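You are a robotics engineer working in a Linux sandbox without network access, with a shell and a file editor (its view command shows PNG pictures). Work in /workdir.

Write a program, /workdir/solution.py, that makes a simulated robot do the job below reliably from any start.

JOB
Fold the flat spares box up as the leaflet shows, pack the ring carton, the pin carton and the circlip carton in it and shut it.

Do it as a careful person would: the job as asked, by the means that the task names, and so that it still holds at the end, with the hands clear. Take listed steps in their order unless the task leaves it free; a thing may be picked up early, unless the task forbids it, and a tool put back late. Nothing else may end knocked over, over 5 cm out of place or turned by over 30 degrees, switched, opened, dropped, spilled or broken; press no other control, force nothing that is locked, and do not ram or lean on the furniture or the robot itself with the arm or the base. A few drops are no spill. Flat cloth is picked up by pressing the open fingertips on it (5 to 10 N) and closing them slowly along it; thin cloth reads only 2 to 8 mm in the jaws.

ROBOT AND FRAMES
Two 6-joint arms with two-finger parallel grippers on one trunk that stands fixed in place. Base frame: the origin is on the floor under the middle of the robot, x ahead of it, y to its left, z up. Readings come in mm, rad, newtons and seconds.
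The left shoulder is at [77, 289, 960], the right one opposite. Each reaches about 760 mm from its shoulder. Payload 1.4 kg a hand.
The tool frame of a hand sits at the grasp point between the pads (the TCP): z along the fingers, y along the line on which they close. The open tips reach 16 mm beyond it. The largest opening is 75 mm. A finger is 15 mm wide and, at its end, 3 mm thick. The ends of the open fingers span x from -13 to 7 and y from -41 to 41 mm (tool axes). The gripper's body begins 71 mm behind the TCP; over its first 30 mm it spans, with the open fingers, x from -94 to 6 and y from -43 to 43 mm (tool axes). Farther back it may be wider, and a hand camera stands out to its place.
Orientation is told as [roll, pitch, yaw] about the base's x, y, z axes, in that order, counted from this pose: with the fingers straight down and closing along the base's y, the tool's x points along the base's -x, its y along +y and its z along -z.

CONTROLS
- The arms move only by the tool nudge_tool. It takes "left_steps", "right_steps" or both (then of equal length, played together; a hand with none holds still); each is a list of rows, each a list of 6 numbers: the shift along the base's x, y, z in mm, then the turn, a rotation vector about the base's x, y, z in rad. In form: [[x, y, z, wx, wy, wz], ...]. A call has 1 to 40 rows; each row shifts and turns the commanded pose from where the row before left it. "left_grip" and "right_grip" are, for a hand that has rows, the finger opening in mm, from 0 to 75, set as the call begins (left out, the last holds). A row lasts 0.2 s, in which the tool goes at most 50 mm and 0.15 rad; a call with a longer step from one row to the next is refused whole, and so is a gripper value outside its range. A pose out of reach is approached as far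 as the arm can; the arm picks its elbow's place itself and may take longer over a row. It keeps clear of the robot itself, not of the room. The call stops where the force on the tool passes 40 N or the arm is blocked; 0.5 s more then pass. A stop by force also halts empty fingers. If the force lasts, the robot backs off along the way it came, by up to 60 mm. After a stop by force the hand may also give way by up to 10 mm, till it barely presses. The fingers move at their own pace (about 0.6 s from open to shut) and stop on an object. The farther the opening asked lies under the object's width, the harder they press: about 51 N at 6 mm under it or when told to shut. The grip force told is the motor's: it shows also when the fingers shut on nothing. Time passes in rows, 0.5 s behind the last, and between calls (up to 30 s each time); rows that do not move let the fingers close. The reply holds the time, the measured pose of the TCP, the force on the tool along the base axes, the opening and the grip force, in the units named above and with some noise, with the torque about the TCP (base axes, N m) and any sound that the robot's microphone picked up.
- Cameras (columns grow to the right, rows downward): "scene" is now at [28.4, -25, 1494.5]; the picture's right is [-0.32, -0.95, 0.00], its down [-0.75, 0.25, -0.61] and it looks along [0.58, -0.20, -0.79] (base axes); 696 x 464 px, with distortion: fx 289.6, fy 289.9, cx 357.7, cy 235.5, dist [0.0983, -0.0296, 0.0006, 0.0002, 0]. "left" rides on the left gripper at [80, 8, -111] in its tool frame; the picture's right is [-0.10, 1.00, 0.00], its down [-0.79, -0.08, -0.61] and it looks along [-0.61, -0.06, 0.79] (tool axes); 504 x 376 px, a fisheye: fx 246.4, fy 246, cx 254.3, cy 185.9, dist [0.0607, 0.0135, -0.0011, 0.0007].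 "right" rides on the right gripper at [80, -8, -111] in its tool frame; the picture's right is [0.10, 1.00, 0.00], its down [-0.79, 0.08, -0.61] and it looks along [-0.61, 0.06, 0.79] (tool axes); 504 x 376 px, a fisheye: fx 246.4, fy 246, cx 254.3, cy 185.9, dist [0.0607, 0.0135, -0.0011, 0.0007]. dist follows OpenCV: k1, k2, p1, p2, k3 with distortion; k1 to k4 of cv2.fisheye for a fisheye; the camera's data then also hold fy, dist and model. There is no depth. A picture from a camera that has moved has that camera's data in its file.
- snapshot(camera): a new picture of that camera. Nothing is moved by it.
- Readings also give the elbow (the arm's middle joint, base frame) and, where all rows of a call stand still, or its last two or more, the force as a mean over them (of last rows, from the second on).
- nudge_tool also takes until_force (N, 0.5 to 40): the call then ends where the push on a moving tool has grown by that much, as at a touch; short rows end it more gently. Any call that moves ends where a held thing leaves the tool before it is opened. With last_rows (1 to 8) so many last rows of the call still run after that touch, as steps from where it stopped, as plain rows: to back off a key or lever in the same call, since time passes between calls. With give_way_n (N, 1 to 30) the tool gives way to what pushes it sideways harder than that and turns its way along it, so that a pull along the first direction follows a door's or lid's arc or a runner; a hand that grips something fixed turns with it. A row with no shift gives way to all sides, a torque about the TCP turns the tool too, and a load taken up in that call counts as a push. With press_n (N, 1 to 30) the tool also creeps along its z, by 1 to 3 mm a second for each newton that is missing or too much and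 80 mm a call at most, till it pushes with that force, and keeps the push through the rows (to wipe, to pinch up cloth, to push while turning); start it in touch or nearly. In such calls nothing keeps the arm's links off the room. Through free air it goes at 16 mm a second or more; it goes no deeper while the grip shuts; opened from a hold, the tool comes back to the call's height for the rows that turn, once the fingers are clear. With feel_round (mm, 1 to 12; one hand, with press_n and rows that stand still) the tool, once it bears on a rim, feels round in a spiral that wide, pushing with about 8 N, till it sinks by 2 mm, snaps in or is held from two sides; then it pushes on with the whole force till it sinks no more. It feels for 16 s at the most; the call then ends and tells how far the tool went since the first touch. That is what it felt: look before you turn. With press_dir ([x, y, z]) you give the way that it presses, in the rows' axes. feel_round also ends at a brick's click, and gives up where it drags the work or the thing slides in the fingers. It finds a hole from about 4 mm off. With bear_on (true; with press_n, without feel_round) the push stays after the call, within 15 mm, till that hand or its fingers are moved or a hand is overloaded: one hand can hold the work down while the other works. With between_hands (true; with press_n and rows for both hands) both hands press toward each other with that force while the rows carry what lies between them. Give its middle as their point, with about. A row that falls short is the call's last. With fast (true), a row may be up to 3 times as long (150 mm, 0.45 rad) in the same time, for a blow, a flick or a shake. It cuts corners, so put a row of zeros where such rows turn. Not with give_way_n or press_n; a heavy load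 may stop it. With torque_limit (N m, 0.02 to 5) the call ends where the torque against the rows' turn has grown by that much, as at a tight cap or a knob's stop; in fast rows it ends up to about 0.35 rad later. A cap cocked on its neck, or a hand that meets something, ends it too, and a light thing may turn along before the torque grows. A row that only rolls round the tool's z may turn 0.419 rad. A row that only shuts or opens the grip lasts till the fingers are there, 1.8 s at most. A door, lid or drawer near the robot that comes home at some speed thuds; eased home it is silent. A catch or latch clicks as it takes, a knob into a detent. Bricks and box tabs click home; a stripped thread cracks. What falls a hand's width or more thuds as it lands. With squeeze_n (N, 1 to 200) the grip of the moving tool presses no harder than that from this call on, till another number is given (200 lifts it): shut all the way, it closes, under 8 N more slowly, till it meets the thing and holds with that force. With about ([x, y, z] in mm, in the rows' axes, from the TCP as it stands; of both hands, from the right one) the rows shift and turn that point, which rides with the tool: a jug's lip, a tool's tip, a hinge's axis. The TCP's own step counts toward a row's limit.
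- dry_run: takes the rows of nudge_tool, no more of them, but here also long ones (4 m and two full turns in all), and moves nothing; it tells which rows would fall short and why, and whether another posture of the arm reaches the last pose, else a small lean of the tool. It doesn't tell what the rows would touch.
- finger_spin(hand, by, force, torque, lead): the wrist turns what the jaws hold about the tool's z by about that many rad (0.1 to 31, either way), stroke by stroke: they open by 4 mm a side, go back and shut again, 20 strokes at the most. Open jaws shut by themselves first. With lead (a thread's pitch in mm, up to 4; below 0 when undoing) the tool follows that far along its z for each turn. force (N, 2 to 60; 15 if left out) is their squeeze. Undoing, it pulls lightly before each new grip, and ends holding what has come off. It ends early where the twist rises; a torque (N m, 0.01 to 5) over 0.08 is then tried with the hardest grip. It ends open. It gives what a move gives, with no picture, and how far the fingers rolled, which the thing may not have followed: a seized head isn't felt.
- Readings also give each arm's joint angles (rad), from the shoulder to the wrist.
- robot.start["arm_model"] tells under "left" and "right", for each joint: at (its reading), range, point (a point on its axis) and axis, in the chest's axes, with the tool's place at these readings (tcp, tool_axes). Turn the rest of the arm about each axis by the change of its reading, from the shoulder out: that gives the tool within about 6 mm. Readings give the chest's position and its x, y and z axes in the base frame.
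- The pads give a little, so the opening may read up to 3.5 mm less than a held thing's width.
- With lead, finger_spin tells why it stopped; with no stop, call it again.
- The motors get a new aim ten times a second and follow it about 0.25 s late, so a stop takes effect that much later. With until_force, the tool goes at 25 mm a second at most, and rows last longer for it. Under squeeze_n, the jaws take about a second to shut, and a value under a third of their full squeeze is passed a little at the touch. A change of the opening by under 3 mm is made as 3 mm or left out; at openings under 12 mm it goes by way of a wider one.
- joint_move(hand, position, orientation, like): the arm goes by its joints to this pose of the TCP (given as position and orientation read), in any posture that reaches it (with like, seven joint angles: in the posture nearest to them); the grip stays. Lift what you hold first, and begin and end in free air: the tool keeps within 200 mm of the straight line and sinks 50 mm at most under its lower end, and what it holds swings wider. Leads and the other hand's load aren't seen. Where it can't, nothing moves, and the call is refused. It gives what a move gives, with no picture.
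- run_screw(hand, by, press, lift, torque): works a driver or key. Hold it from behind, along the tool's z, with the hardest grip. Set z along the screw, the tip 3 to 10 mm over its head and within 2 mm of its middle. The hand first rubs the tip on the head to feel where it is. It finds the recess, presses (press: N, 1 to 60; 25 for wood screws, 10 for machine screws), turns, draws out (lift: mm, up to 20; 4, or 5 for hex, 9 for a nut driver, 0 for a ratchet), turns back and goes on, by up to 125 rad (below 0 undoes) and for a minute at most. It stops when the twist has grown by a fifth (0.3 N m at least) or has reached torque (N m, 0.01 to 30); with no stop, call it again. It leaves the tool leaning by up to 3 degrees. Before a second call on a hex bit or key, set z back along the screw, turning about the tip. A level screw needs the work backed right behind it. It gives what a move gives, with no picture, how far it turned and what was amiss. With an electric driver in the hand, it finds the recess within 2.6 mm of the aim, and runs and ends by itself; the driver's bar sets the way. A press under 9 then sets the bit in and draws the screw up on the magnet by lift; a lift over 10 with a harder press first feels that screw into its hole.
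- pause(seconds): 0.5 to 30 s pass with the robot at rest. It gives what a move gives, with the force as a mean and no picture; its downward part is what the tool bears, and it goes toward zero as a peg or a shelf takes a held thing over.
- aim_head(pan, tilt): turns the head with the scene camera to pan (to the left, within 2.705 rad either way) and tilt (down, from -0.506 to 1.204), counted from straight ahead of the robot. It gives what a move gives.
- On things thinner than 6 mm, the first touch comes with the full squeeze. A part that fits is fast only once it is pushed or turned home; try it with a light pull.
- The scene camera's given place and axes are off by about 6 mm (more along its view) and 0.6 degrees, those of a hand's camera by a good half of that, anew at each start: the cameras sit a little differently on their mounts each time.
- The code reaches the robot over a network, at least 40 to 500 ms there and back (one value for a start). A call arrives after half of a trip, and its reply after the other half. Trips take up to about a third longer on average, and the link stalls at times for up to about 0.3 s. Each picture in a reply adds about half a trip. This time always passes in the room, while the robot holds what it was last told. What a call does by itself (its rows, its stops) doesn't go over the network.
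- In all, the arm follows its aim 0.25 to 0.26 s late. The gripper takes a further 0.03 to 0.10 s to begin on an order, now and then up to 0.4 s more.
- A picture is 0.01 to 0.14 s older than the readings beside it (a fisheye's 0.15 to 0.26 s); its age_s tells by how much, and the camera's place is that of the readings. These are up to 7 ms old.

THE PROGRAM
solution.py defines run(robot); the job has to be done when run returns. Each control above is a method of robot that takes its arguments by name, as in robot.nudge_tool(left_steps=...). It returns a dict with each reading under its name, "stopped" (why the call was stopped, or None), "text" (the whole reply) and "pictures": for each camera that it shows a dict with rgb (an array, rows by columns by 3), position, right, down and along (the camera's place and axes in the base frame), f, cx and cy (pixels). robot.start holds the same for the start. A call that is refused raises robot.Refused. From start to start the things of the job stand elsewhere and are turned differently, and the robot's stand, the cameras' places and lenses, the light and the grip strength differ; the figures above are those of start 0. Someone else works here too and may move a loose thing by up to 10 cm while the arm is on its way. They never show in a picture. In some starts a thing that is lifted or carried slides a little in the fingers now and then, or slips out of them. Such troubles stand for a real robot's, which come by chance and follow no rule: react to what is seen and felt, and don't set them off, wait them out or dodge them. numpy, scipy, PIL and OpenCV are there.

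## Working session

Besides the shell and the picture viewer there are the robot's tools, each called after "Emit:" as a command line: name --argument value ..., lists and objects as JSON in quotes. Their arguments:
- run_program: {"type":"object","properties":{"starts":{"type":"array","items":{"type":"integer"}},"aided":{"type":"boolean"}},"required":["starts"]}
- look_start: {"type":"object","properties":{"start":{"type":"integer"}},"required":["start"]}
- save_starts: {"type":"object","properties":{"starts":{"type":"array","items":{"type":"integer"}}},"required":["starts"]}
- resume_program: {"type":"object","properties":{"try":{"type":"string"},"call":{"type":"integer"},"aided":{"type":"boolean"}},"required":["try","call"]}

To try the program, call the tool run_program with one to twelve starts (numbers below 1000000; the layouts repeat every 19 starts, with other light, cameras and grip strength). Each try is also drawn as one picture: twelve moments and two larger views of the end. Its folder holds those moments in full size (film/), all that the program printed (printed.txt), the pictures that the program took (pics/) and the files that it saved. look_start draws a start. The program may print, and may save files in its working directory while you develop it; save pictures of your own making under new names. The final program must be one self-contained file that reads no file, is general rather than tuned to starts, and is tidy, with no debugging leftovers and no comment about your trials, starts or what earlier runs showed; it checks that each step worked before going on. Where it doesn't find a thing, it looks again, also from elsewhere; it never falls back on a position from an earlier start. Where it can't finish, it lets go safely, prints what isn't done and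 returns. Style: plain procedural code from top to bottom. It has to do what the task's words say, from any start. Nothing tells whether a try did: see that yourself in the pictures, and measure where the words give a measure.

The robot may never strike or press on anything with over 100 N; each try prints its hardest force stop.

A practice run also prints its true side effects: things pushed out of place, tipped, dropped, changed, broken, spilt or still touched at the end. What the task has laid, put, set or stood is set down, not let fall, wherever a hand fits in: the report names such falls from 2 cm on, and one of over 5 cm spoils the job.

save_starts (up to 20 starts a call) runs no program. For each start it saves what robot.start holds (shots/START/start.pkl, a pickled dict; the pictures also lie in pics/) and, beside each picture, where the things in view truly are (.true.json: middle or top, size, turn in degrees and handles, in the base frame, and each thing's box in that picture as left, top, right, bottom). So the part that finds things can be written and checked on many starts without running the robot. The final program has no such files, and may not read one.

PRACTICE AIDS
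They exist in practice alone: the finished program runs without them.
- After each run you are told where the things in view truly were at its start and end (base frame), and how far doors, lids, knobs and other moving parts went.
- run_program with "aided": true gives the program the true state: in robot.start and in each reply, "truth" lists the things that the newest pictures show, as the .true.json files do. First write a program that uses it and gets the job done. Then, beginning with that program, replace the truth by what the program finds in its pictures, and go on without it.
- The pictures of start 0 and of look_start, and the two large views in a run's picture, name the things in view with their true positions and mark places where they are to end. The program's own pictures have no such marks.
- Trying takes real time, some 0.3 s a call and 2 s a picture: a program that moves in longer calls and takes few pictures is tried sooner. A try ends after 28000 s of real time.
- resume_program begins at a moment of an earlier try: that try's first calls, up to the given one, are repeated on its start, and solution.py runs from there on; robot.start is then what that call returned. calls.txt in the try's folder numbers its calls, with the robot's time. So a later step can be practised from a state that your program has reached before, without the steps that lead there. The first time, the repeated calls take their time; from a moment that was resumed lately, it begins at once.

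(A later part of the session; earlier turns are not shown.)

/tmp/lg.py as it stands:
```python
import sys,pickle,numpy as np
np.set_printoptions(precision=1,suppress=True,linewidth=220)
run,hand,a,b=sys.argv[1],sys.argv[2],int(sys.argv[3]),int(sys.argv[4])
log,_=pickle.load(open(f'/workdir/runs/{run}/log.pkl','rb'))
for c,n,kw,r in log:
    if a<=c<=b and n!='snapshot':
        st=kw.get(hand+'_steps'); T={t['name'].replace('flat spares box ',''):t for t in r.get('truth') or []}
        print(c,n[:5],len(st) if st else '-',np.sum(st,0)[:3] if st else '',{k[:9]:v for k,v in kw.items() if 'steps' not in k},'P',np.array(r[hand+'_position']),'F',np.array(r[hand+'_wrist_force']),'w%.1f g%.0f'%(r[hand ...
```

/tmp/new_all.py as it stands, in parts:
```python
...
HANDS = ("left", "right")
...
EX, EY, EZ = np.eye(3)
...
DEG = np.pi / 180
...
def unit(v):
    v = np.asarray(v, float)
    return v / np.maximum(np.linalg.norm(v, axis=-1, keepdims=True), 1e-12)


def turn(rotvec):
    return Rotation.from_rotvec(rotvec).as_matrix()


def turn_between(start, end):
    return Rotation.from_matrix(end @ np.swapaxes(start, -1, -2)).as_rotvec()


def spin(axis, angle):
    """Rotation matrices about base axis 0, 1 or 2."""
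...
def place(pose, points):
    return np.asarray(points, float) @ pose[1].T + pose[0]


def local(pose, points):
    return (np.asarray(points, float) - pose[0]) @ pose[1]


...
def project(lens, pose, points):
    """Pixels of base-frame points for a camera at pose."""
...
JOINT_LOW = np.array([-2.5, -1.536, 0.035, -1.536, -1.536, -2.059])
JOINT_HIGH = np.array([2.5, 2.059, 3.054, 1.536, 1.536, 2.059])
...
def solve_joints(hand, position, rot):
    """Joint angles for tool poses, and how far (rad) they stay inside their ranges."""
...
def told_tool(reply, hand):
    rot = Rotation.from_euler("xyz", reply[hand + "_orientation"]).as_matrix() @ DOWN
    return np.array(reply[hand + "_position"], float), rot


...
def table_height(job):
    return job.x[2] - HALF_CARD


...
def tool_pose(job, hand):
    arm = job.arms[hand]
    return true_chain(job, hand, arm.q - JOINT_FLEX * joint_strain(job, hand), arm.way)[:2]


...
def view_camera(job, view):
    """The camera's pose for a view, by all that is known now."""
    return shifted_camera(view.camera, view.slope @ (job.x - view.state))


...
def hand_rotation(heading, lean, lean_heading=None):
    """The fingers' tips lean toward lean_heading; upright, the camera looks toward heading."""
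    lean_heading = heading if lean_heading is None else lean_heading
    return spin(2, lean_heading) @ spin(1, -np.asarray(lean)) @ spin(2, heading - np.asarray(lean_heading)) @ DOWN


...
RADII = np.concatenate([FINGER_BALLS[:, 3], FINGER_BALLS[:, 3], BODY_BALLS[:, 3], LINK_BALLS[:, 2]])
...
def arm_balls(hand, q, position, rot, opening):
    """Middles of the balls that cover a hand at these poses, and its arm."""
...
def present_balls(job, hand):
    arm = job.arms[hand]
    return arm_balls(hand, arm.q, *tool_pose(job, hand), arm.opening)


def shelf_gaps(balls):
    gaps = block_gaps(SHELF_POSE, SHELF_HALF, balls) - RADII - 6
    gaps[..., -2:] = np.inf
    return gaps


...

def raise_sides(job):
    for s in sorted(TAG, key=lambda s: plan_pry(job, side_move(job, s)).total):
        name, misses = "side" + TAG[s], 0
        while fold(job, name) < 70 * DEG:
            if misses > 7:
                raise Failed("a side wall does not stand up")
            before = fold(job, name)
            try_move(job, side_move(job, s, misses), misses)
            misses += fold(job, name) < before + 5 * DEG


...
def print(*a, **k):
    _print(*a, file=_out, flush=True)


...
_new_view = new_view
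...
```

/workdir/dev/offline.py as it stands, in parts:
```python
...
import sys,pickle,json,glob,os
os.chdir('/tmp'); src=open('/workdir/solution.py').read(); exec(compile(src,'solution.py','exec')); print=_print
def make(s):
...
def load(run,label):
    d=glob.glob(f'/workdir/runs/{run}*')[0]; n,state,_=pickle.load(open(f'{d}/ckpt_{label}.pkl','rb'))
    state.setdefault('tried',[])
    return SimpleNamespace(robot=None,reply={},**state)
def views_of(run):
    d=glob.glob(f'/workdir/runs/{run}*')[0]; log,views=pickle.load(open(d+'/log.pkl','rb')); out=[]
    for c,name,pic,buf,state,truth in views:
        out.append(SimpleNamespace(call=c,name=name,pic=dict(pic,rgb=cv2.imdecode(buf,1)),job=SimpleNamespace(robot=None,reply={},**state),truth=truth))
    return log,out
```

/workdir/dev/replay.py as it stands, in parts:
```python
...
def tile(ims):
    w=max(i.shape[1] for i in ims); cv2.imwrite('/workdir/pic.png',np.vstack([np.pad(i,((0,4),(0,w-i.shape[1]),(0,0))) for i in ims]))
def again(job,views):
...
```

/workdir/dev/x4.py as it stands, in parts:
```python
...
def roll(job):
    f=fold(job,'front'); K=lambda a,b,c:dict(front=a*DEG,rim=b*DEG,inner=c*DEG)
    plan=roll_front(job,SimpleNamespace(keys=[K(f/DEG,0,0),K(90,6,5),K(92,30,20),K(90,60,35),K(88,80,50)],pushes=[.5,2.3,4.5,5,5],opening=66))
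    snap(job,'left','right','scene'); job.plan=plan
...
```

```bash
cd /workdir && python3 /tmp/lg.py 128_start243 right 73 93; cat > /tmp/b243.py <<'EOF'
exec(open('/workdir/dev/offline.py').read())
np.set_printoptions(precision=1,suppress=True,linewidth=220)
run=sys.argv[1]
job=load(run,sys.argv[2])
log,views=views_of(run)
a,b=int(sys.argv[3]),int(sys.argv[4]); hand=sys.argv[5]
print('limits',np.degrees(JOINT_LOW),np.degrees(JOINT_HIGH))
for c,n,kw,r in log:
    if a<=c<=b and hand+'_position' in r and n=='nudge_tool':
        pose=told_tool(r,hand); q=solve_joints(hand,*pose)[0]
        balls=arm_balls(hand,q,*pose,r[hand+'_grip_width'])
        g=shelf_gaps(balls); k=np.argsort(g)[:3]
        col=np.linalg.norm(balls[:,:2],axis=1)-RADII; j=col.argmin()
        print(c,np.degrees(q),[(int(i-len(g)),round(float(g[i]),1),balls[i]) for i in k],'col',j-len(g),col[j].round(),balls[j])
EOF
python3 /tmp/b243.py 128_start243 fail 73 93 right; grep -n "def pry_move\|def side_move\|plan_pry" -A8 src/k_walls.py | head -60
```

```text
74 nudge 5 [ 32.8  31.2 123.1] {} P [328.1  52.7 796.9] F [ 0.3 -1.2 -2.9] w0.0 g43 
75 nudge -  {} P [327.   51.5 798.5] F [ 2.3  2.2 -3. ] w0.0 g43 
76 nudge 8 [-71.4 -29.5 -24. ] {'right_gri': 75.0} P [261.2  28.  781.2] F [ 3.4  6.5 -2.5] w74.9 g0 
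78 nudge 11 [-29.2 -21.2 -88.9] {} P [257.2  31.5 761.7] F [ 0.2 -0.7 12.4] w74.9 g0 
79 nudge 6 [-1.   4.1 84.3] {} P [257.7  31.3 761.7] F [-0.6 -0.7 11.5] w74.9 g0 
80 nudge 22 [  41.  -411.   272.2] {} P [ 293.5 -393.6 1006.8] F [ 5.5 -1.6  3. ] w74.9 g0 
81 aim_h -  {'pan': 0.29251373021623006, 'tilt': 1.0} P [ 292.9 -392.7 1006.4] F [ 4.4 -1.3  2.1] w74.9 g0 
85 nudge 27 [ -38.7  443.1 -270.6] {'right_gri': 75.0} P [265.7  41.6 766.4] F [-0.2 -9.2 10.6] w74.9 g0 
89 nudge 13 [ -4.5  30.2 -41. ] {} P [265.6  80.3 765.3] F [ 2.1  0.5 25.2] w74.6 g0 
90 nudge 2 [-2.2 35.7 -4.3] {} P [265.   86.3 765.5] F [ -1.6 -12.5  22.8] w74.9 g0 
91 nudge 10 [0. 0. 0.] {'squeeze_n': 8, 'right_gri': 50.099999999999994} P [265.5  89.5 765.4] F [ 0.9 -6.8 21.9] w55.4 g4 
92 nudge 4 [37.9 39.7 70.1] {} P [269.  120.2 756.3] F [-1.4 -5.2  9.1] w51.2 g0 
93 nudge 3 [0. 0. 0.] {'squeeze_n': 200, 'right_gri': 63.2} P [277.4 133.5 768. ] F [ 3.9  0.9 12.4] w63.0 g0 
limits [-143.2  -88.     2.   -88.   -88.  -118. ] [143.2 118.  175.   88.   88.  118. ]
74 [ 67.6  52.5  80.3  44.6 -31.2  45.8] [(-16, 37.0, array([241.1, 116.3, 910.1])), (-15, 38.6, array([226.3, 121.2, 935.7])), (-17, 48.3, array([258.3, 110.6, 880.2]))] col -3 104.0 [ 147.6  -87.8 1120.6]
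75 [ 67.6  52.3  80.4  45.1 -31.2  45.5] [(-16, 37.0, array([240.3, 115.7, 911.6])), (-15, 39.2, array([225.6, 120.7, 937.3])), (-17, 47.6, array([257.6, 109.9, 881.7]))] col -3 104.0 [ 147.1  -88.4 1121.5]
76 [63.5 44.  90.7 46.2 -1.4 42.1] [(-54, 9.0, array([196. ,  76.7, 830.1])), (-53, 14.6, array([201.6,  56.5, 830.7])), (-27, 17.3, array([209.3,  96.8, 857.8]))] col -3 124.0 [ 150.9 -118.  1149.8]
78 [64.  46.2 91.8 42.5 -0.9 41.4] [(-54, 8.3, array([192.2,  79.8, 811.3])), (-53, 13.3, array([197.8,  59.5, 811.7])), (-27, 13.7, array([205.7,  99.5, 839.2]))] col -3 120.0 [ 152.3 -110.9 1142.9]
79 [63.9 46.2 91.7 42.5 -0.9 41.5] [(-54, 8.8, array([192.7,  79.6, 811.3])), (-53, 13.7, array([198.3,  59.3, 811.7])), (-27, 14.2, array([206.2,  99.3, 839.2]))] col -3 121.0 [ 152.6 -111.  1142.8]
80 [-23.5  -8.7 105.8  67.7   4.    5.9] [(-49, 151.6, array([ 283. , -430.4,  991.9])), (-46, 153.5, array([ 280.8, -430.5,  997.5])), (-43, 156.4, array([ 279.1, -431.4, 1004.4]))] col -3 227.0 [  41.8 -292.1 1221. ]
85 [65.6 57.3 72.1 60.3 -6.2 39.6] [(-54, 17.9, array([199.7,  97.9, 805.1])), (-27, 20.7, array([212.7, 122.5, 829.1])), (-53, 21.2, array([205.4,  78.1, 809.3]))] col -3 111.0 [ 160.2  -79.6 1102.7]
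89 [66.4 55.4 73.3 51.7 -2.8 40.1] [(-54, 13.5, array([198.3, 127.9, 812.3])), (-27, 18.4, array([210.4, 148.2, 840.3])), (-53, 18.9, array([204.3, 107.7, 813.1]))] col -3 107.0 [ 154.8  -82.5 1110. ]
90 [67.1 68.2 50.2 71.  -4.2 36.8] [(-54, 18.5, array([201.3, 143.4, 806.7])), (-53, 21.8, array([206.5, 123.4, 810.3])), (-27, 23.3, array([215.3, 167.2, 830.9]))] col -3 104.0 [ 163.1  -55.8 1058.2]
91 [67.2 68.3 49.8 70.7 -4.2 36.7] [(-27, 23.6, array([215.6, 169.8, 831.4])), (-54, 27.5, array([211.1, 148.6, 806.6])), (-24, 30.0, array([222. , 144.9, 835.7]))] col -3 104.0 [ 162.8  -55.4 1057.6]
92 [67.9 84.7 18.3 84.7 -3.4 36.1] [(-27, 27.4, array([219.4, 198.9, 824.3])), (-3, 30.5, array([166.3, -37.9, 984.5])), (-24, 33.8, array([225.8, 174. , 828. ]))] col -3 103.0 [166.3 -37.9 984.5]
93 [67.8 83.8 16.6 83.3 -3.9 36.4] [(-54, 32.2, array([217.8, 187.9, 812.2])), (-27, 33.1, array([225.1, 207.8, 838.9])), (-3, 34.6, array([166.7, -38.5, 988.6]))] col -3 103.0 [166.7 -38.5 988.6]
6:def pry_move(crease, panel, spots, tops, attempt):
7-    """tops are the tilts (degrees) to which the hand may go, the best first."""
8:    return SimpleNamespace(planner=plan_pry, player=pry_edge, liked=FLAT_STANDS, fair=3.3, crease=crease, panel=panel,
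9-                           spots=np.array(spots, float), tops=np.array(tops) * DEG, squeeze=(9, 8, 12)[attempt % 3])
10-
11-
12-def lift_move(crease, panel, spots, rise, giving=None, stride=10):
13-    return SimpleNamespace(planner=plan_lift, player=lift_edge, liked=FLAT_STANDS, fair=3.5, support="floor",
14-                           crease=crease, panel=panel, spots=np.array(spots, float), rise=rise * DEG,
15-                           giving=giving or {}, stride=stride)
16-
--
26:def side_move(job, s, attempt=0):
27-    name = "side" + TAG[s]
28-    now, spots = fold(job, name), [(s * 144.6, v) for v in (0, -45, 45)]
29-    if now < 3 * DEG:
30-        return pry_move(name, name, [(s * 144.6, v) for v in (0, -35, 35)], [36, 24], attempt)
31-    if now < 28 * DEG:
32-        return lift_move(name, name, spots, 68)
33-    return stroke_move(name, [{name: now}, {name: 136 * DEG}], [3, 3.4], spots, 11, stride=18, thrust=1, extra=2.2, rise=35)
34-
--
37:    for s in sorted(TAG, key=lambda s: plan_pry(job, side_move(job, s)).total):
38-        name, misses = "side" + TAG[s], 0
39-        while fold(job, name) < 70 * DEG:
40-            if misses > 7:
41-                raise Failed("a side wall does not stand up")
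42-            before = fold(job, name)
43-            try_move(job, side_move(job, s, misses), misses)
44-            misses += fold(job, name) < before + 5 * DEG
45-
```

```bash
cd /workdir && cat > /tmp/oor.py <<'EOF'
exec(open('/workdir/dev/offline.py').read())
np.set_printoptions(precision=0,suppress=True,linewidth=220)
import re
first=True
for d in sorted(glob.glob('/workdir/runs/1[12][0-9]_*')):
    if not os.path.exists(d+'/log.pkl'): continue
    log,_=pickle.load(open(d+'/log.pkl','rb'))
    if not log or log[0][0]!=1 or not any('out of reach' in r.get('text','') for _,_,_,r in log): continue
    st=int(d.split('start')[1])
    cmd={}
    pend={}
    for c,n,kw,r in log:
        if n!='nudge_tool': continue
        m=re.findall(r'(\w+) hand out of reach.*?\(row (\d+): (.*?); short by ([\d.]+) mm and ([\d.]+) rad',r['text'])
        if m and first: print(r.keys()); print([l for l in r['text'].split('\n') if 'reach' in l]); first=False
        for h in HANDS:
            rows=np.array(kw.get(h+'_steps') or np.zeros((0,6)))
            meas=told_tool(r,h)
            if h not in cmd:
                cmd[h]=meas; continue   # after first call: assume small lag
            p,R=cmd[h]; k=len(rows); share=1
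            if m and len(rows):
                k=int(m[0][1]); L=np.linalg.norm(rows[k-1,:3]); A=np.linalg.norm(rows[k-1,3:])
                if m[0][0]==h: share=np.clip(1-float(m[0][3])/max(L,1e-3),0,1) 
            for i,row in enumerate(rows[:k]):
                s=share if i==k-1 else 1
                p=p+s*row[:3]; R=turn(s*row[3:])@R
            cmd[h]=(p,R)
            if r['stopped']: cmd[h]=meas; pend.pop(h,None)
            if m and m[0][0]==h and not r['stopped']:
                q=solve_joints(h,p,R)[0]; b=arm_balls(h,q,p,R,r[h+'_grip_width']); g=shelf_gaps(b); j=g.argmin()
                print(os.path.basename(d),c,h[0],'row',k,'/',len(rows),m[0][2][-14:],'short',m[0][3],m[0][4],'L %.0f'%L,'cmd-meas',p-meas[0],'shelf %.0f ball %d'%(g[j],j-len(g)),b[j])
                pend[h]=c
            elif h in pend and len(rows) and meas[0][2]>980:
                print('        -> at park, call',c,'model cmd - meas',p-meas[0],'rot %.1f'%(np.linalg.norm(turn_between(meas[1],R))/DEG)); pend.pop(h); 
            if len(rows) and meas[0][2]>980 and h not in pend: cmd[h]=meas
EOF
python3 /tmp/oor.py 2>&1 | cut -c1-200 | head -150
```

```text
dict_keys(['stopped', 'text', 'clock', 'left_position', 'left_orientation', 'left_wrist_force', 'left_mean force', 'left_wrist_torque', 'left_grip_width', 'left_grip_force', 'left_joint angles', 'left
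["left hand out of reach, approached as far as the arm can: row 1 (row 1: the arm can't take that pose from this posture; short by 0.0 mm and 0.052 rad)"]
113_start92 423 l row 1 / 3 m this posture short 0.0 0.052 L 0 cmd-meas [-2. -2. -5.] shelf 228 ball -14 [407. 282. 995.]
        -> at park, call 455 model cmd - meas [-0. -5.  9.] rot 3.6
113_start94 404 l row 4 / 4 e robot's body short 9.0 0.0 L 10 cmd-meas [  4.  -8. -11.] shelf -38 ball -14 [150. 423. 875.]
        -> at park, call 436 model cmd - meas [ 2. -3. -2.] rot 2.4
113_start95 489 l row 1 / 3 m this posture short 0.0 0.052 L 0 cmd-meas [ 3. -0. -4.] shelf 229 ball -3 [ 231.  283. 1176.]
        -> at park, call 512 model cmd - meas [4. 1. 5.] rot 2.9
114_start124 393 l row 4 / 4 e robot's body short 5.0 0.0 L 10 cmd-meas [  5.  -7. -11.] shelf -38 ball -14 [147. 389. 875.]
114_start124 420 l row 1 / 3 m this posture short 0.0 0.052 L 0 cmd-meas [11. -2. -4.] shelf 83 ball -14 [235. 231. 981.]
        -> at park, call 437 model cmd - meas [ -4.  -0. -10.] rot 4.0
114_start129 451 l row 9 / 9 e robot's body short 3.0 0.017 L 5 cmd-meas [ 9. -4. -0.] shelf -30 ball -14 [176. 373. 877.]
114_start129 452 l row 5 / 5 e robot's body short 4.0 0.0 L 6 cmd-meas [14. -5.  1.] shelf -26 ball -14 [180. 374. 875.]
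114_start129 455 l row 1 / 3 e robot's body short 7.0 0.017 L 19 cmd-meas [ 6. -6. -4.] shelf -21 ball -14 [185. 367. 868.]
        -> at park, call 487 model cmd - meas [ 5.  1. 11.] rot 1.6
114_start129 606 r row 1 / 3 m this posture short 0.0 0.052 L 0 cmd-meas [16.  5. 21.] shelf 148 ball -3 [ 249. -134. 1087.]
        -> at park, call 693 model cmd - meas [-0. -2. -1.] rot 3.0
118_start130 423 l row 1 / 3 m this posture short 0.0 0.052 L 0 cmd-meas [ 2.  4. -5.] shelf 227 ball -14 [406. 282. 996.]
        -> at park, call 448 model cmd - meas [8. 1. 3.] rot 2.9
118_start139 345 r row 1 / 18 m this posture short 13.0 0.017 L 24 cmd-meas [ 1.  6. -3.] shelf 124 ball -3 [ 276. -138. 1046.]
        -> at park, call 412 model cmd - meas [-6.  1. -6.] rot 5.8
118_start141 397 l row 4 / 4 e robot's body short 10.0 0.0 L 10 cmd-meas [ 8. -7. -2.] shelf -35 ball -14 [154. 350. 883.]
        -> at park, call 439 model cmd - meas [ 1. -1.  0.] rot 0.7
118_start141 474 l row 1 / 3 m this posture short 0.0 0.052 L 0 cmd-meas [ 1.  3. -3.] shelf 202 ball -14 [ 375.  273. 1001.]
        -> at park, call 499 model cmd - meas [8. 0. 4.] rot 3.5
121_start143 419 l row 4 / 4 e robot's body short 4.0 0.0 L 9 cmd-meas [  4.  -7. -10.] shelf -38 ball -14 [142. 393. 876.]
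        -> at park, call 463 model cmd - meas [-4. -3. -8.] rot 2.7
126_start166 431 l row 3 / 4 e robot's body short 5.0 0.0 L 10 cmd-meas [  4.  -8. -11.] shelf -38 ball -14 [134. 357. 874.]
        -> at park, call 475 model cmd - meas [ -6.  -2. -11.] rot 2.7
126_start167 383 l row 4 / 4 e robot's body short 10.0 0.0 L 9 cmd-meas [  4.  -9. -13.] shelf -38 ball -14 [144. 394. 872.]
        -> at park, call 427 model cmd - meas [ -4.  -3. -11.] rot 2.6
126_start168 456 l row 1 / 3 m this posture short 0.0 0.052 L 0 cmd-meas [ -2.  -0. -14.] shelf 221 ball -14 [405. 291. 984.]
        -> at park, call 487 model cmd - meas [ 1. -3. -1.] rot 3.8
126_start175 499 r row 7 / 7  the other arm short 5.0 0.0 L 11 cmd-meas [ 5.  3. 22.] shelf 54 ball -27 [234. 120. 922.]
        -> at park, call 554 model cmd - meas [-2. -3.  1.] rot 1.6
127_start185 394 l row 3 / 4 e robot's body short 7.0 0.0 L 10 cmd-meas [  7.  -5. -10.] shelf -38 ball -14 [138. 380. 876.]
        -> at park, call 422 model cmd - meas [ 3. -1.  1.] rot 2.4
127_start208 535 l row 1 / 3 m this posture short 0.0 0.052 L 0 cmd-meas [ -3.  -2. -13.] shelf 224 ball -3 [ 232.  251. 1171.]
        -> at park, call 568 model cmd - meas [ 2. -5.  1.] rot 4.5
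128_start243 78 r row 8 / 11 e robot's body short 11.0 0.017 L 12 cmd-meas [ -2. -12. -29.] shelf 18 ball -27 [208.  89. 812.]
128_start243 79 r row 1 / 6 e robot's body short 23.0 0.035 L 26 cmd-meas [ -3. -11. -26.] shelf 17 ball -27 [208.  90. 814.]
        -> at park, call 80 model cmd - meas [3. 3. 1.] rot 1.7
128_start243 92 r row 2 / 4 m this posture short 16.0 0.035 L 30 cmd-meas [ -1.  18. -33.] shelf 31 ball -27 [216. 208. 799.]
128_start246 463 l row 4 / 8 e robot's body short 4.0 0.0 L 11 cmd-meas [  4.  -6. -13.] shelf 52 ball -51 [228. 373. 919.]
128_start246 464 l row 1 / 2 e robot's body short 23.0 0.017 L 24 cmd-meas [  3.  -7. -13.] shelf 52 ball -51 [228. 373. 918.]
128_start246 465 l row 1 / 2 e robot's body short 24.0 0.017 L 23 cmd-meas [  3.  -7. -13.] shelf 52 ball -51 [228. 373. 918.]
128_start246 466 l row 1 / 2 e robot's body short 24.0 0.017 L 23 cmd-meas [  3.  -7. -13.] shelf 52 ball -51 [228. 373. 918.]
128_start246 467 l row 1 / 2 e robot's body short 23.0 0.017 L 23 cmd-meas [  3.  -7. -13.] shelf 52 ball -51 [228. 373. 918.]
128_start246 468 l row 1 / 10 e robot's body short 23.0 0.017 L 23 cmd-meas [  3.  -7. -13.] shelf 53 ball -14 [124. 349. 971.]
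        -> at park, call 473 model cmd - meas [ 3. -2. -8.] rot 1.8
128_start246 520 l row 1 / 3 m this posture short 0.0 0.052 L 0 cmd-meas [ 1.  4. -2.] shelf 200 ball -14 [385. 345. 978.]
        -> at park, call 542 model cmd - meas [7. 3. 3.] rot 3.0
128_start261 578 r row 1 / 1 e robot's body short 4.0 0.017 L 22 cmd-meas [-7. -1. -9.] shelf 12 ball -37 [ 188. -204.  809.]
128_start261 579 r row 1 / 1 e robot's body short 10.0 0.035 L 9 cmd-meas [ -5.  -1. -10.] shelf 12 ball -37 [ 188. -204.  809.]
        -> at park, call 696 model cmd - meas [  3.  -3. -10.] rot 1.3
128_start265 546 l row 1 / 3 m this posture short 0.0 0.052 L 0 cmd-meas [ 1.  3. -2.] shelf 169 ball -14 [343. 336. 990.]
        -> at park, call 569 model cmd - meas [9. 2. 4.] rot 3.3
128_start271 490 r row 1 / 4  the shoulder) short 3.0 0.0 L 22 cmd-meas [4. 5. 6.] shelf 231 ball -49 [ 300. -378. 1081.]
        -> at park, call 491 model cmd - meas [13. -1. -7.] rot 0.6
128_start271 524 l row 2 / 19  the other arm short 4.0 0.017 L 34 cmd-meas [11. -2.  3.] shelf 168 ball -14 [373. 178. 897.]
128_start271 525 l row 1 / 20  the other arm short 17.0 0.052 L 23 cmd-meas [10. -5.  7.] shelf 168 ball -14 [373. 181. 901.]
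        -> at park, call 526 model cmd - meas [  9.  -3. -13.] rot 2.8
```

```bash
cd /workdir && cat > dev/probe_shelf.py <<'EOF'
import re
def probe(job):
    robot=job.robot._r; rng=np.random.default_rng(1); out=[]
    hand='right'; p0,R0=told_tool(robot.start,hand)
    for k in range(150):
        kind=k%5
        y=rng.uniform(-430,60) if kind!=4 else rng.uniform(-380,-220)
        lean=rng.choice([0,0,0.3,0.6]); R=hand_rotation(rng.uniform(-1.6,1.6),lean,rng.uniform(-np.pi,np.pi))
        if kind<3: a=np.array([380,y,rng.uniform(715,860)]); d=np.array([-260.,0,0])
        elif kind==3: a=np.array([rng.uniform(190,290),y,900.]); d=np.array([0,0,-190.]); R=hand_rotation(rng.uniform(-1.2,1.2),rng.choice([0,0.3,0.6]),rng.uniform(-np.pi,np.pi))
        else: a=np.array([380,y,rng.uniform(860,960)]); d=np.array([-260.,0,0])
        if solve_joints(hand,a,R)[1]<0.1: continue
        mid=np.array([380,-250,950.])
        rows=[[*(mid-p0),*turn_between(R0,R)],[*(a-mid),0,0,0],[*d,0,0,0]]
        try: r=robot.dry_run(right_steps=np.array(rows).round(5).tolist())
        except robot.Refused as e: print('refused',e); continue
        if len(out)<6: print(r['text'])
        out.append((a,R,d,r['text']))
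    pickle.dump(out,open('probe.pkl','wb'))
DEV_STEPS=[('probe',probe)]
let_go=lambda job:None
EOF
./build.py probe_shelf
```

```text
(no output)
```

Emit:
run_program --starts '[0]' --aided true

```text
start 0: the program ran to its end; ended at 60 s after 141 calls; force stops 0; side effects: none; picture: runs/129_start0/film.png
truly, at the start (base frame, mm): flat spares box middle [484.0, 100.0, 741.0], turned -9.0 degrees; ring carton middle [482.0, -226.0, 749.0], turned -63.0 degrees; flat spares box inside top [484.0, 102.0, 743.0], turned -9.0 degrees; pin carton middle [589.0, -179.0, 750.0], turned -159.0 degrees; circlip carton middle [415.0, -128.0, 749.0], turned 177.0 degrees; flat spares box left side middle [365.0, 118.0, 741.0], turned to 0.0 degrees (shut 90.0, open 0.0); flat spares box left front ear middle [350.0, 22.0, 741.0], turned to -0.0 degrees (shut 90.0, open 0.0); flat spares box left back ear middle [379.0, 212.0, 741.0], turned to 0.0 degrees (shut 90.0, open 0.0); flat spares box inner wall middle [462.0, -48.0, 741.0], turned to -0.0 degrees (shut 90.0, open 0.0); flat spares box wall top middle [466.0, -21.0, 741.0], turned to -0.0 degrees (shut 90.0, open 0.0); flat spares box front wall middle [470.0, 6.0, 741.0], turned to -0.0 degrees (shut 90.0, open 0.0); flat spares box back wall middle [498.0, 195.0, 741.0], turned to -0.0 degrees (shut 90.0, open 0.0); flat spares box left lid wing middle [403.0, 304.0, 741.0], turned to 0.0 degrees (shut 90.0, open 0.0); flat spares box lid middle [511.0, 285.0, 741.0], turned to -0.0 degrees (shut 90.0, open 0.0); flat spares box right front ear middle [589.0, -14.0, 741.0], turned to -0.0 degrees (shut 90.0, open 0.0); flat spares box right side middle [603.0, 82.0, 741.0],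 turned to 0.0 degrees (shut 90.0, open 0.0)
truly, at the end (base frame, mm): flat spares box middle [484.0, 100.0, 741.0], turned -9.0 degrees; ring carton middle [482.0, -226.0, 749.0], turned -63.0 degrees; flat spares box inside top [484.0, 102.0, 743.0], turned -9.0 degrees; pin carton middle [589.0, -179.0, 750.0], turned -159.0 degrees; circlip carton middle [415.0, -128.0, 749.0], turned 177.0 degrees; flat spares box left side middle [365.0, 118.0, 741.0], turned to 0.0 degrees (shut 90.0, open 0.0); flat spares box left front ear middle [350.0, 22.0, 741.0], turned to -0.0 degrees (shut 90.0, open 0.0); flat spares box left back ear middle [379.0, 212.0, 741.0], turned to 0.0 degrees (shut 90.0, open 0.0); flat spares box inner wall middle [462.0, -48.0, 741.0], turned to -0.0 degrees (shut 90.0, open 0.0); flat spares box wall top middle [466.0, -21.0, 741.0], turned to -0.0 degrees (shut 90.0, open 0.0); flat spares box front wall middle [470.0, 6.0, 741.0], turned to -0.0 degrees (shut 90.0, open 0.0); flat spares box back wall middle [498.0, 195.0, 741.0], turned to -0.0 degrees (shut 90.0, open 0.0); flat spares box left lid wing middle [403.0, 304.0, 741.0], turned to 0.0 degrees (shut 90.0, open 0.0); flat spares box lid middle [511.0, 285.0, 741.0], turned to -0.0 degrees (shut 90.0, open 0.0); flat spares box right front ear middle [589.0, -14.0, 741.0], turned to -0.0 degrees (shut 90.0, open 0.0); flat spares box right side middle [603.0, 82.0, 741.0], turned to 0.0 degrees (shut 90.0, open 0.0)
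truly, parts that move: flat spares box left side turns from 90 (shut) to 0 (open) degrees: 0 at the start, 0 to 0 on the way, 0 at the end; flat spares box left front ear turns from 90 (shut) to 0 (open) degrees: -0 at the start, -0 to -0 on the way, -0 at the end; flat spares box left back ear turns from 90 (shut) to 0 (open) degrees: 0 at the start, 0 to 0 on the way, 0 at the end; flat spares box inner wall turns from 90 (shut) to 0 (open) degrees: -0 at the start, -0 to -0 on the way, -0 at the end; flat spares box wall top turns from 90 (shut) to 0 (open) degrees: -0 at the start, -0 to -0 on the way, -0 at the end; flat spares box front wall turns from 90 (shut) to 0 (open) degrees: -0 at the start, -0 to -0 on the way, -0 at the end; flat spares box back wall turns from 90 (shut) to 0 (open) degrees: -0 at the start, -0 to -0 on the way, -0 at the end; flat spares box left lid wing turns from 90 (shut) to 0 (open) degrees: 0 at the start, 0 to 0 on the way, 0 at the end
```

```bash
cd /workdir && head -c 2500 runs/129_start0/out.txt; python3 - <<'EOF'
import pickle,collections,re
o=pickle.load(open('/workdir/runs/129_start0/probe.pkl','rb'))
print(len(o))
for a,R,d,t in o[6:22]: print(a.round(),d,t[:230].replace('\n',' | '))
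EOF
```

```text
--- probe at call 0, clock 0
right hand would fall short: row 1, 2, 3 (row 1: joint 4 at its end (1 is at the shoulder); short by 46.0 mm and 0.733 rad; no clear posture reaches the last pose from here)
right hand would fall short: row 3 (row 3: the arm would meet the robot's body; short by 123.0 mm and 0.0 rad; no clear posture reaches the last pose from here)
right hand would fall short: row 3 (row 3: the arm would meet the robot's body; short by 71.0 mm and 0.0 rad; no clear posture reaches the last pose from here)
right hand would fall short: row 3 (row 3: the arm would meet the robot's body; short by 35.0 mm and 0.0 rad; no clear posture reaches the last pose from here; it does with the tool turned by [-0.017, 0.244, 0.07] rad about the base axes)
right hand would fall short: row 3 (row 3: the arm would meet the robot's body; short by 15.0 mm and 0.0 rad; no clear posture reaches the last pose from here)
right hand would fall short: row 3 (row 3: the arm would meet the robot's body; short by 78.0 mm and 0.0 rad; no clear posture reaches the last pose from here)
--- end at call 0, clock 0
141
[ 380. -177.  828.] [-260.    0.    0.] right hand would fall short: row 3 (row 3: the arm would meet the robot's body; short by 111.0 mm and 0.0 rad; no clear posture reaches the last pose from here)
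[ 380. -130.  782.] [-260.    0.    0.] right hand would fall short: row 3 (row 3: joint 6 at its end (1 is at the shoulder); short by 167.0 mm and 0.0 rad; no clear posture reaches the last pose from here)
[ 249. -399.  900.] [   0.    0. -190.] right hand would fall short: row 3 (row 3: the arm would meet the robot's body; short by 71.0 mm and 0.0 rad; no clear posture reaches the last pose from here; it does with the tool turned by [-0.105, 0.506, -0.017] rad about the 
[380. -95. 743.] [-260.    0.    0.] right hand would fall short: row 3 (row 3: the arm would meet the robot's body; short by 86.0 mm and 0.0 rad; no clear posture reaches the last pose from here)
[ 380. -199.  819.] [-260.    0.    0.] right hand would fall short: row 3 (row 3: the arm would meet the robot's body; short by 117.0 mm and 0.0 rad; no clear posture reaches the last pose from here)
[ 380. -303.  919.] [-260.    0.    0.] right hand would fall short: row 3 (row 3: the arm would meet the robot's body; short by 82.0 mm and 0.0 rad; no clear posture reaches the last pose from here)
[ 380. -418.  843.] [-260.    0.    0.] right hand would fall short: row 3 (row 3: the arm would meet the robot's body; short by 92.0 mm and 0.0 rad; no clear posture reaches the last pose from here)
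[ 380. -106.  746.] [-260.    0.    0.] right hand would fall short: row 3 (row 3: the arm would meet the robot's body; short by 92.0 mm and 0.0 rad; no clear posture reaches the last pose from here)
[380. -23. 769.] [-260.    0.    0.] right hand would fall short: row 2, 3 (row 2: the arm would meet the other arm; short by 24.0 mm and 0.0 rad; no clear posture reaches the last pose from here)
[ 230. -275.  900.] [   0.    0. -190.] right hand would fall short: row 3 (row 3: the arm would meet the robot's body; short by 119.0 mm and 0.0 rad; no clear posture reaches the last pose from here; it does with the tool turned by [-0.087, 0.244, -0.052] rad about the
[ 380. -363.  933.] [-260.    0.    0.] right hand would fall short: row 3 (row 3: the arm would meet the robot's body; short by 36.0 mm and 0.0 rad; no clear posture reaches the last pose from here)
[ 380. -110.  832.] [-260.    0.    0.] right hand would fall short: row 3 (row 3: the arm would meet the robot's body; short by 93.0 mm and 0.0 rad; no clear posture reaches the last pose from here)
[ 380. -263.  859.] [-260.    0.    0.] right hand would fall short: row 3 (row 3: the arm would meet the robot's body; short by 102.0 mm and 0.0 rad; no clear posture reaches the last pose from here)
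[ 380. -311.  826.] [-260.    0.    0.] right hand would fall short: row 3 (row 3: the arm would meet the robot's body; short by 99.0 mm and 0.0 rad; no clear posture reaches the last pose from here)
[232. -88. 900.] [   0.    0. -190.] right hand would fall short: row 3 (row 3: the arm would meet the robot's body; short by 76.0 mm and 0.0 rad; no clear posture reaches the last pose from here; it does with the tool turned by [-0.209, 0.489, 0.017] rad about the b
[ 380. -246.  905.] [-260.    0.    0.] right hand would fall short: row 3 (row 3: the arm would meet the robot's body; short by 61.0 mm and 0.0 rad; no clear posture reaches the last pose from here)
```

```bash
cd /workdir && cat > /tmp/fit_shelf.py <<'EOF'
exec(open('/workdir/dev/offline.py').read().replace("/workdir/solution.py",'/tmp/new_all.py'))
import re
from scipy.optimize import least_squares
np.set_printoptions(precision=0,suppress=True,linewidth=220)
o=pickle.load(open('/workdir/runs/129_start0/probe.pkl','rb')); B=[];P=[]
for a,R,d,t in o:
    m=re.search(r"short: row 3 \(row 3: the arm would meet the robot's body; short by ([\d.]+)",t)
    if not m: continue
    p=a+d-unit(d)*float(m.group(1)); q=solve_joints('right',p,R)[0]; B.append(arm_balls('right',q,p,R,75.)); P.append((p,R))
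B=np.array(B); print(len(B))
g=shelf_gaps(B); j=g.argmin(1)
rows=sorted([(j[i]-len(RADII),B[i,j[i],2],g[i,j[i]],B[i,j[i]]) for i in range(len(B))],key=lambda r:(r[0],r[1]))
for r in rows: print(r[0],'%.0f'%r[2],r[3],end=' | ')
pickle.dump((B,P),open('/tmp/probeB.pkl','wb'))
EOF
python3 /tmp/fit_shelf.py
```

```text
116
-71 -9 [ 140. -297.  879.] | -71 -5 [ 152. -353.  884.] | -71 3 [ 158. -214.  892.] | -71 10 [ 164. -260.  899.] | -71 31 [ 144. -326.  920.] | -71 36 [ 163. -264.  925.] | -71 51 [ 166. -206.  940.] | -71 54 [ 141. -296.  943.] | -70 2 [ 176. -300.  887.] | -64 -6 [ 173. -393.  824.] | -61 -12 [ 161. -308.  875.] | -58 -13 [ 168. -240.  869.] | -58 3 [ 184. -293.  874.] | -58 -10 [ 171. -207.  876.] | -58 -13 [ 166. -250.  877.] | -58 33 [ 214. -220.  879.] | -58 -13 [ 159. -258.  880.] | -55 -14 [ 170. -128.  874.] | -55 -16 [ 167. -408.  877.] | -55 -14 [ 170. -122.  878.] | -55 -14 [170. -87. 879.] | -54 -8 [ 179. -343.  843.] | -51 -11 [ 176. -338.  860.] | -51 -11 [ 176. -304.  862.] | -51 -19 [ 167. -139.  871.] | -51 -17 [ 170. -240.  871.] | -51 28 [ 215. -228.  878.] | -51 -15 [172. -24. 880.] | -51 -1 [ 186. -174.  883.] | -51 -15 [ 171. -255.  883.] | -51 -16 [168. -89. 883.] | -51 37 [ 212. -263.  914.] | -50 -6 [ 154. -283.  883.] | -50 11 [ 142. -260.  900.] | -50 22 [ 137. -251.  911.] | -50 23 [ 133. -349.  912.] | -50 55 [ 131. -274.  944.] | -50 57 [ 127. -343.  946.] | -49 -8 [ 169. -195.  831.] | -49 -2 [ 171. -298.  887.] | -49 2 [ 175. -351.  889.] | -49 12 [ 159. -295.  901.] | -49 36 [ 161. -368.  925.] | -49 36 [ 139. -311.  925.] | -46 -3 [ 174. -289.  882.] | -46 25 [ 202. -347.  884.] | -44 -10 [164.   0. 875.] | -43 36 [ 214. -361.  882.] | -37 -13 [ 168. -106.  876.] | -37 -12 [ 158. -246.  881.] | -37 36 [ 217. -383.  884.]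 | -34 -16 [ 168. -403.  870.] | -34 -12 [ 171. -427.  870.] | -34 -12 [ 171. -108.  880.] | -31 -8 [ 179. -297.  822.] | -30 -5 [ 178. -420.  814.] | -30 -2 [ 185. -232.  822.] | -30 -8 [ 179. -211.  859.] | -30 -10 [177. -96. 860.] | -30 6 [ 193. -395.  860.] | -30 -11 [ 176. -204.  863.] | -30 -15 [ 172. -266.  866.] | -30 -15 [ 172. -288.  869.] | -30 -12 [175. -68. 869.] | -30 9 [ 196. -400.  871.] | -30 -16 [ 171. -322.  877.] | -30 31 [ 218. -343.  882.] | -20 10 [ 196. -406.  806.] | -20 4 [ 196. -243.  825.] | -20 -3 [ 189. -294.  873.] | -18 -23 [ 169. -351.  878.] | -14 -8 [183. -75. 798.] | -14 -27 [ 179. -237.  827.] | -14 -29 [ 177. -332.  839.] | -14 -37 [ 169. -310.  840.] | -14 -25 [ 181. -292.  840.] | -14 -18 [ 188. -206.  842.] | -14 -21 [  97. -442.  846.] | -14 -20 [186.  51. 847.] | -14 -15 [ 191. -196.  852.] | -14 -24 [ 182. -324.  856.] | -14 -29 [177. -71. 859.] | -14 -30 [ 176. -113.  860.] | -14 -28 [ 178. -148.  860.] | -14 -23 [ 114. -440.  865.] | -14 -25 [ 181. -202.  869.] | -14 -25 [181.   3. 871.] | -14 -24 [ 182. -229.  871.] | -14 -38 [ 168. -352.  873.] | -14 -38 [ 148. -190.  874.] | -14 -38 [133. -85. 874.] | -14 -38 [138.  28. 875.] | -14 -38 [ 156. -176.  876.] | -14 -38 [ 160. -137.  876.] | -14 -38 [ 150. -173.  876.] | -14 -38 [ 153. -192.  877.] | -14 -38 [ 143. -353.  877.] | -14 -38 [ 123. -174.  877.] | -14 -38 [ 123. -139.  877.] | -14 -33 [ 173. -198.  877.] | -14 -38 [  96. -181.  878.] | -14 -38 [ 164. -263.  879.] | -14 -38 [ 159. -181.  879.] | -14 -36 [ 164. -383.  882.] | -14 -23 [ 183. -270.  882.] | -14 -35 [ 168. -178.  883.] | -14 -35 [156. -81. 883.] | -14 -35 [ 126. -341.  883.] | -14 -26 [ 179. -415.  885.] | -14 -29 [ 150. -215.  889.] | -14 -18 [ 185. -101.  892.] | -14 -25 [ 127. -302.  893.] | -14 -20 [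 141. -261.  898.] | -14 -19 [ 114. -310.  899.] | -14 -11 [185.  55. 901.] | -14 -16 [ 107. -350.  902.] | 
```

```bash
cd /workdir && cat > /tmp/ov.py <<'EOF'
exec(open('/workdir/dev/offline.py').read().replace("/workdir/solution.py",'/tmp/new_all.py'))
cands=[]
for run in ['128_start290','128_start246','128_start252','128_start265']:
    log,views=views_of(run)
    for v in views:
        if v.call<40: continue
        for h in HANDS:
            if h==v.name or v.job.arms[h].opening<70: continue
            view=SimpleNamespace(**vars(_new_view(v.job,v.name,v.pic))) if False else None
            p,R=tool_pose(v.job,h); c=p+R@[-44,0,-90]
            cands.append((v,h,p,R,c))
sel=[]
for v,h,p,R,c in cands:
    view=_new_view(v.job,v.name,v.pic); cam=view_camera(v.job,view); l=local(cam,c)
    px=project(v.pic,cam,c[None])[0]; H,W=v.pic['rgb'].shape[:2]
    if unit(l)[2]>0.6 and 40<px[0]<W-40 and 40<px[1]<H-40:
        d=R.T@unit(cam[0]-c); sel.append((v,h,cam,px,d,np.linalg.norm(l)))
print(len(sel))
tiles=[]
for want in ([1,0,0],[-1,0,0],[0,1,0],[0,-1,0],[0,0,1],[-.6,.6,-.5]):
    v,h,cam,px,d,dist=max(sel,key=lambda s:s[4]@unit(np.array(want,float))-s[5]/1500)
    print(want,v.call,v.name,h,d.round(2),dist.round())
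    k=dist/70
    im=cv2.resize((255*(v.pic['rgb'][...,::-1]/255.)**0.55).astype(np.uint8),None,fx=k,fy=k,interpolation=cv2.INTER_CUBIC)
    b=present_balls(v.job,h); m=np.zeros(im.shape[:2],np.uint8)
    for ball,r in zip(b,RADII):
        u=unit(ball-cam[0]); e1=unit(np.cross(u,EZ)); e2=np.cross(u,e1); a=np.linspace(0,6.28,24)[:,None]
        if unit(local(cam,ball))[2]>0.3: cv2.fillPoly(m,[((project(v.pic,cam,ball+r*(np.cos(a)*e1+np.sin(a)*e2))+.5)*k).astype(np.int32)],1)
    cv2.drawContours(im,cv2.findContours(m,cv2.RETR_LIST,cv2.CHAIN_APPROX_NONE)[0],-1,(0,255,255),1)
    im=cv2.copyMakeBorder(im,500,500,500,500,0); x,y=(px*k).astype(int)+500
    tiles.append(cv2.resize(im[y-450:y+450,x-450:x+450],(600,600),interpolation=cv2.INTER_AREA))
cv2.imwrite('/workdir/pic.png',np.vstack([np.hstack(tiles[:3]),np.hstack(tiles[3:])]))
EOF
python3 /tmp/ov.py
```

```text
66
[1, 0, 0] 399 scene right [ 0.8  0.2 -0.5] 685.0
[-1, 0, 0] 125 scene right [-0.6  0.3 -0.8] 623.0
[0, 1, 0] 570 scene right [ 0.4  0.4 -0.8] 580.0
[0, -1, 0] 725 right left [ 0.5 -0.8  0.4] 293.0
[0, 0, 1] 725 right left [ 0.5 -0.8  0.4] 293.0
[-0.6, 0.6, -0.5] 125 scene right [-0.6  0.3 -0.8] 623.0
```

View /workdir/pic.png

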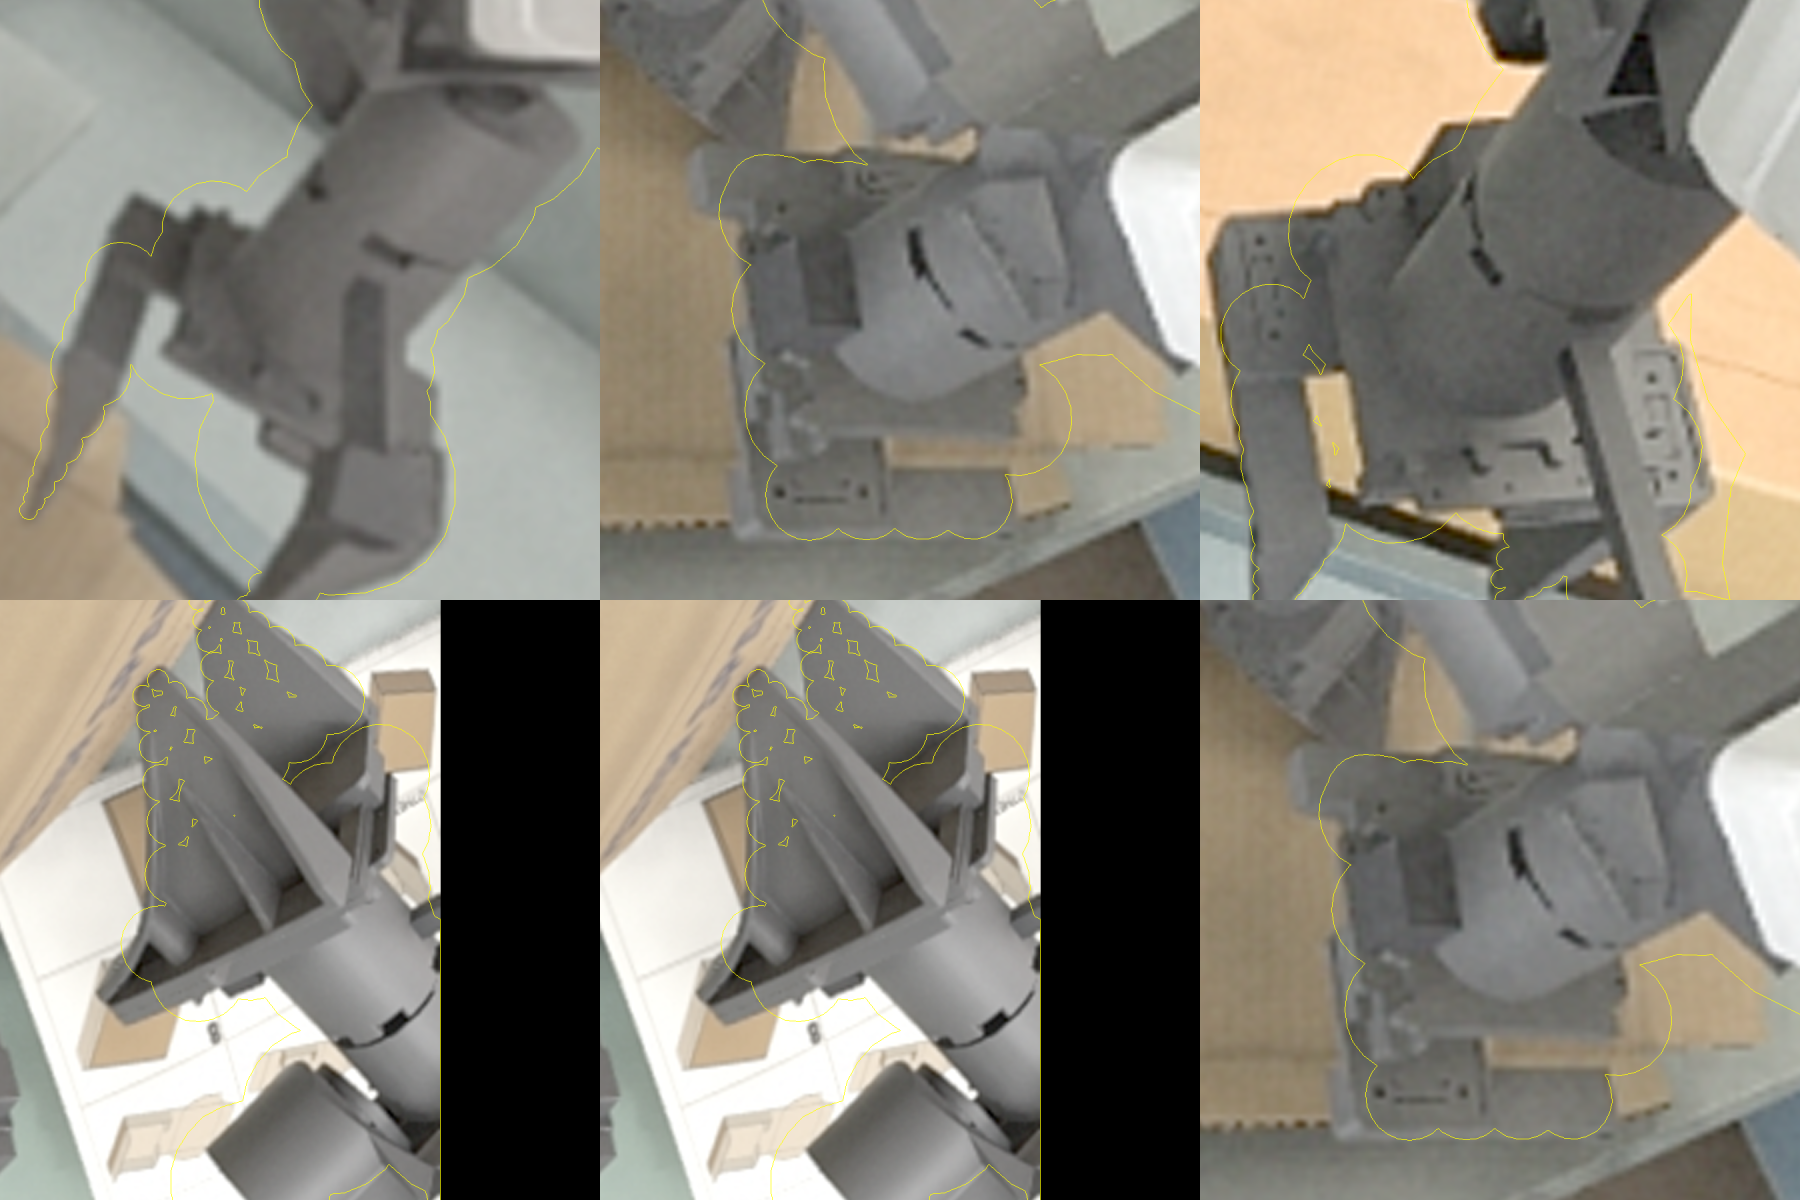

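```bash
cd /workdir && grep -n "FINGER_BALLS" src/*.py | cut -c1-140; cat > /tmp/lf6.py <<'EOF'
exec(open('/workdir/dev/offline.py').read().replace("/workdir/solution.py",'/tmp/new_all.py'))
tiles=[]
for run in ['128_start290','128_start271','128_start246']:
    end=load(run,'raise_sides'); log,views=views_of(run)
    t=[v.truth['leaflet'] for v in views if 'leaflet' in v.truth][0]
    c=np.array(t['centre'],float); R=spin(2,(t['yaw']+90)*DEG); foot=c-R[:,0]*96.5; foot[2]=740
    v=[v for v in views if v.name=='scene' and v.call<=29][-1]
    view=_new_view(end,v.name,v.pic); cam=view_camera(end,view)
    k=5; im=cv2.resize(v.pic['rgb'][...,::-1].copy(),None,fx=k,fy=k,interpolation=cv2.INTER_CUBIC)
    def poly(P,col):
        P=np.vstack([np.linspace(a,b,10) for a,b in zip(P,np.roll(P,-1,0))])
        cv2.polylines(im,[((project(v.pic,cam,P)+.5)*k-.5).round().astype(np.int32)],True,col,1,cv2.LINE_AA)
    S=np.array([[0,-210,0],[0,210,0],[141,210,265],[141,-210,265]])
    poly(place((foot,R),S),(0,0,255)); poly(place(end.leaflet,S),(255,0,0))
    print(run,v.call,local((foot,R),end.leaflet[0]),table_height(end))
    m=(project(v.pic,cam,(foot+40*EZ)[None])[0]*k).astype(int)
    tiles.append(im[m[1]-300:m[1]+300,m[0]-450:m[0]+450])
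tiles.append(tiles[0]*0)
cv2.imwrite('/workdir/pic.png',np.vstack([np.hstack(tiles[:2]),np.hstack(tiles[2:4])]))
EOF
python3 /tmp/lf6.py
```

```text
src/f_clear.py:3:FINGER_BALLS = np.array([[x, y, z, r] for xs, y, z, r in (
src/f_clear.py:14:RADII = np.concatenate([FINGER_BALLS[:, 3], FINGER_BALLS[:, 3], BODY_BALLS[:, 3], LINK_BALLS[:, 2]])
src/f_clear.py:15:FINGER_SIDE = np.repeat([1, -1, 0], [len(FINGER_BALLS)] * 2 + [len(BODY_BALLS) + len(LINK_BALLS)])
src/f_clear.py:16:NEAR_TIP = np.concatenate([FINGER_BALLS[:, 2] > -12] * 2 + [np.zeros(len(BODY_BALLS) + len(LINK_BALLS), bool)])
src/f_clear.py:17:CAMERA_BALL = 2 * len(FINGER_BALLS) + len(BODY_BALLS) - 3
src/f_clear.py:26:    fingers = [FINGER_BALLS[:, :3] * [1, side, 1] for side in (1, -1)]
128_start290 28 [13.2 -7.9  4.8] 744.8196033784977
128_start271 28 [12.7 -9.5  4.5] 745.5391204725399
128_start246 28 [-0.5  1.2 -0.4] 739.4421335072852
```

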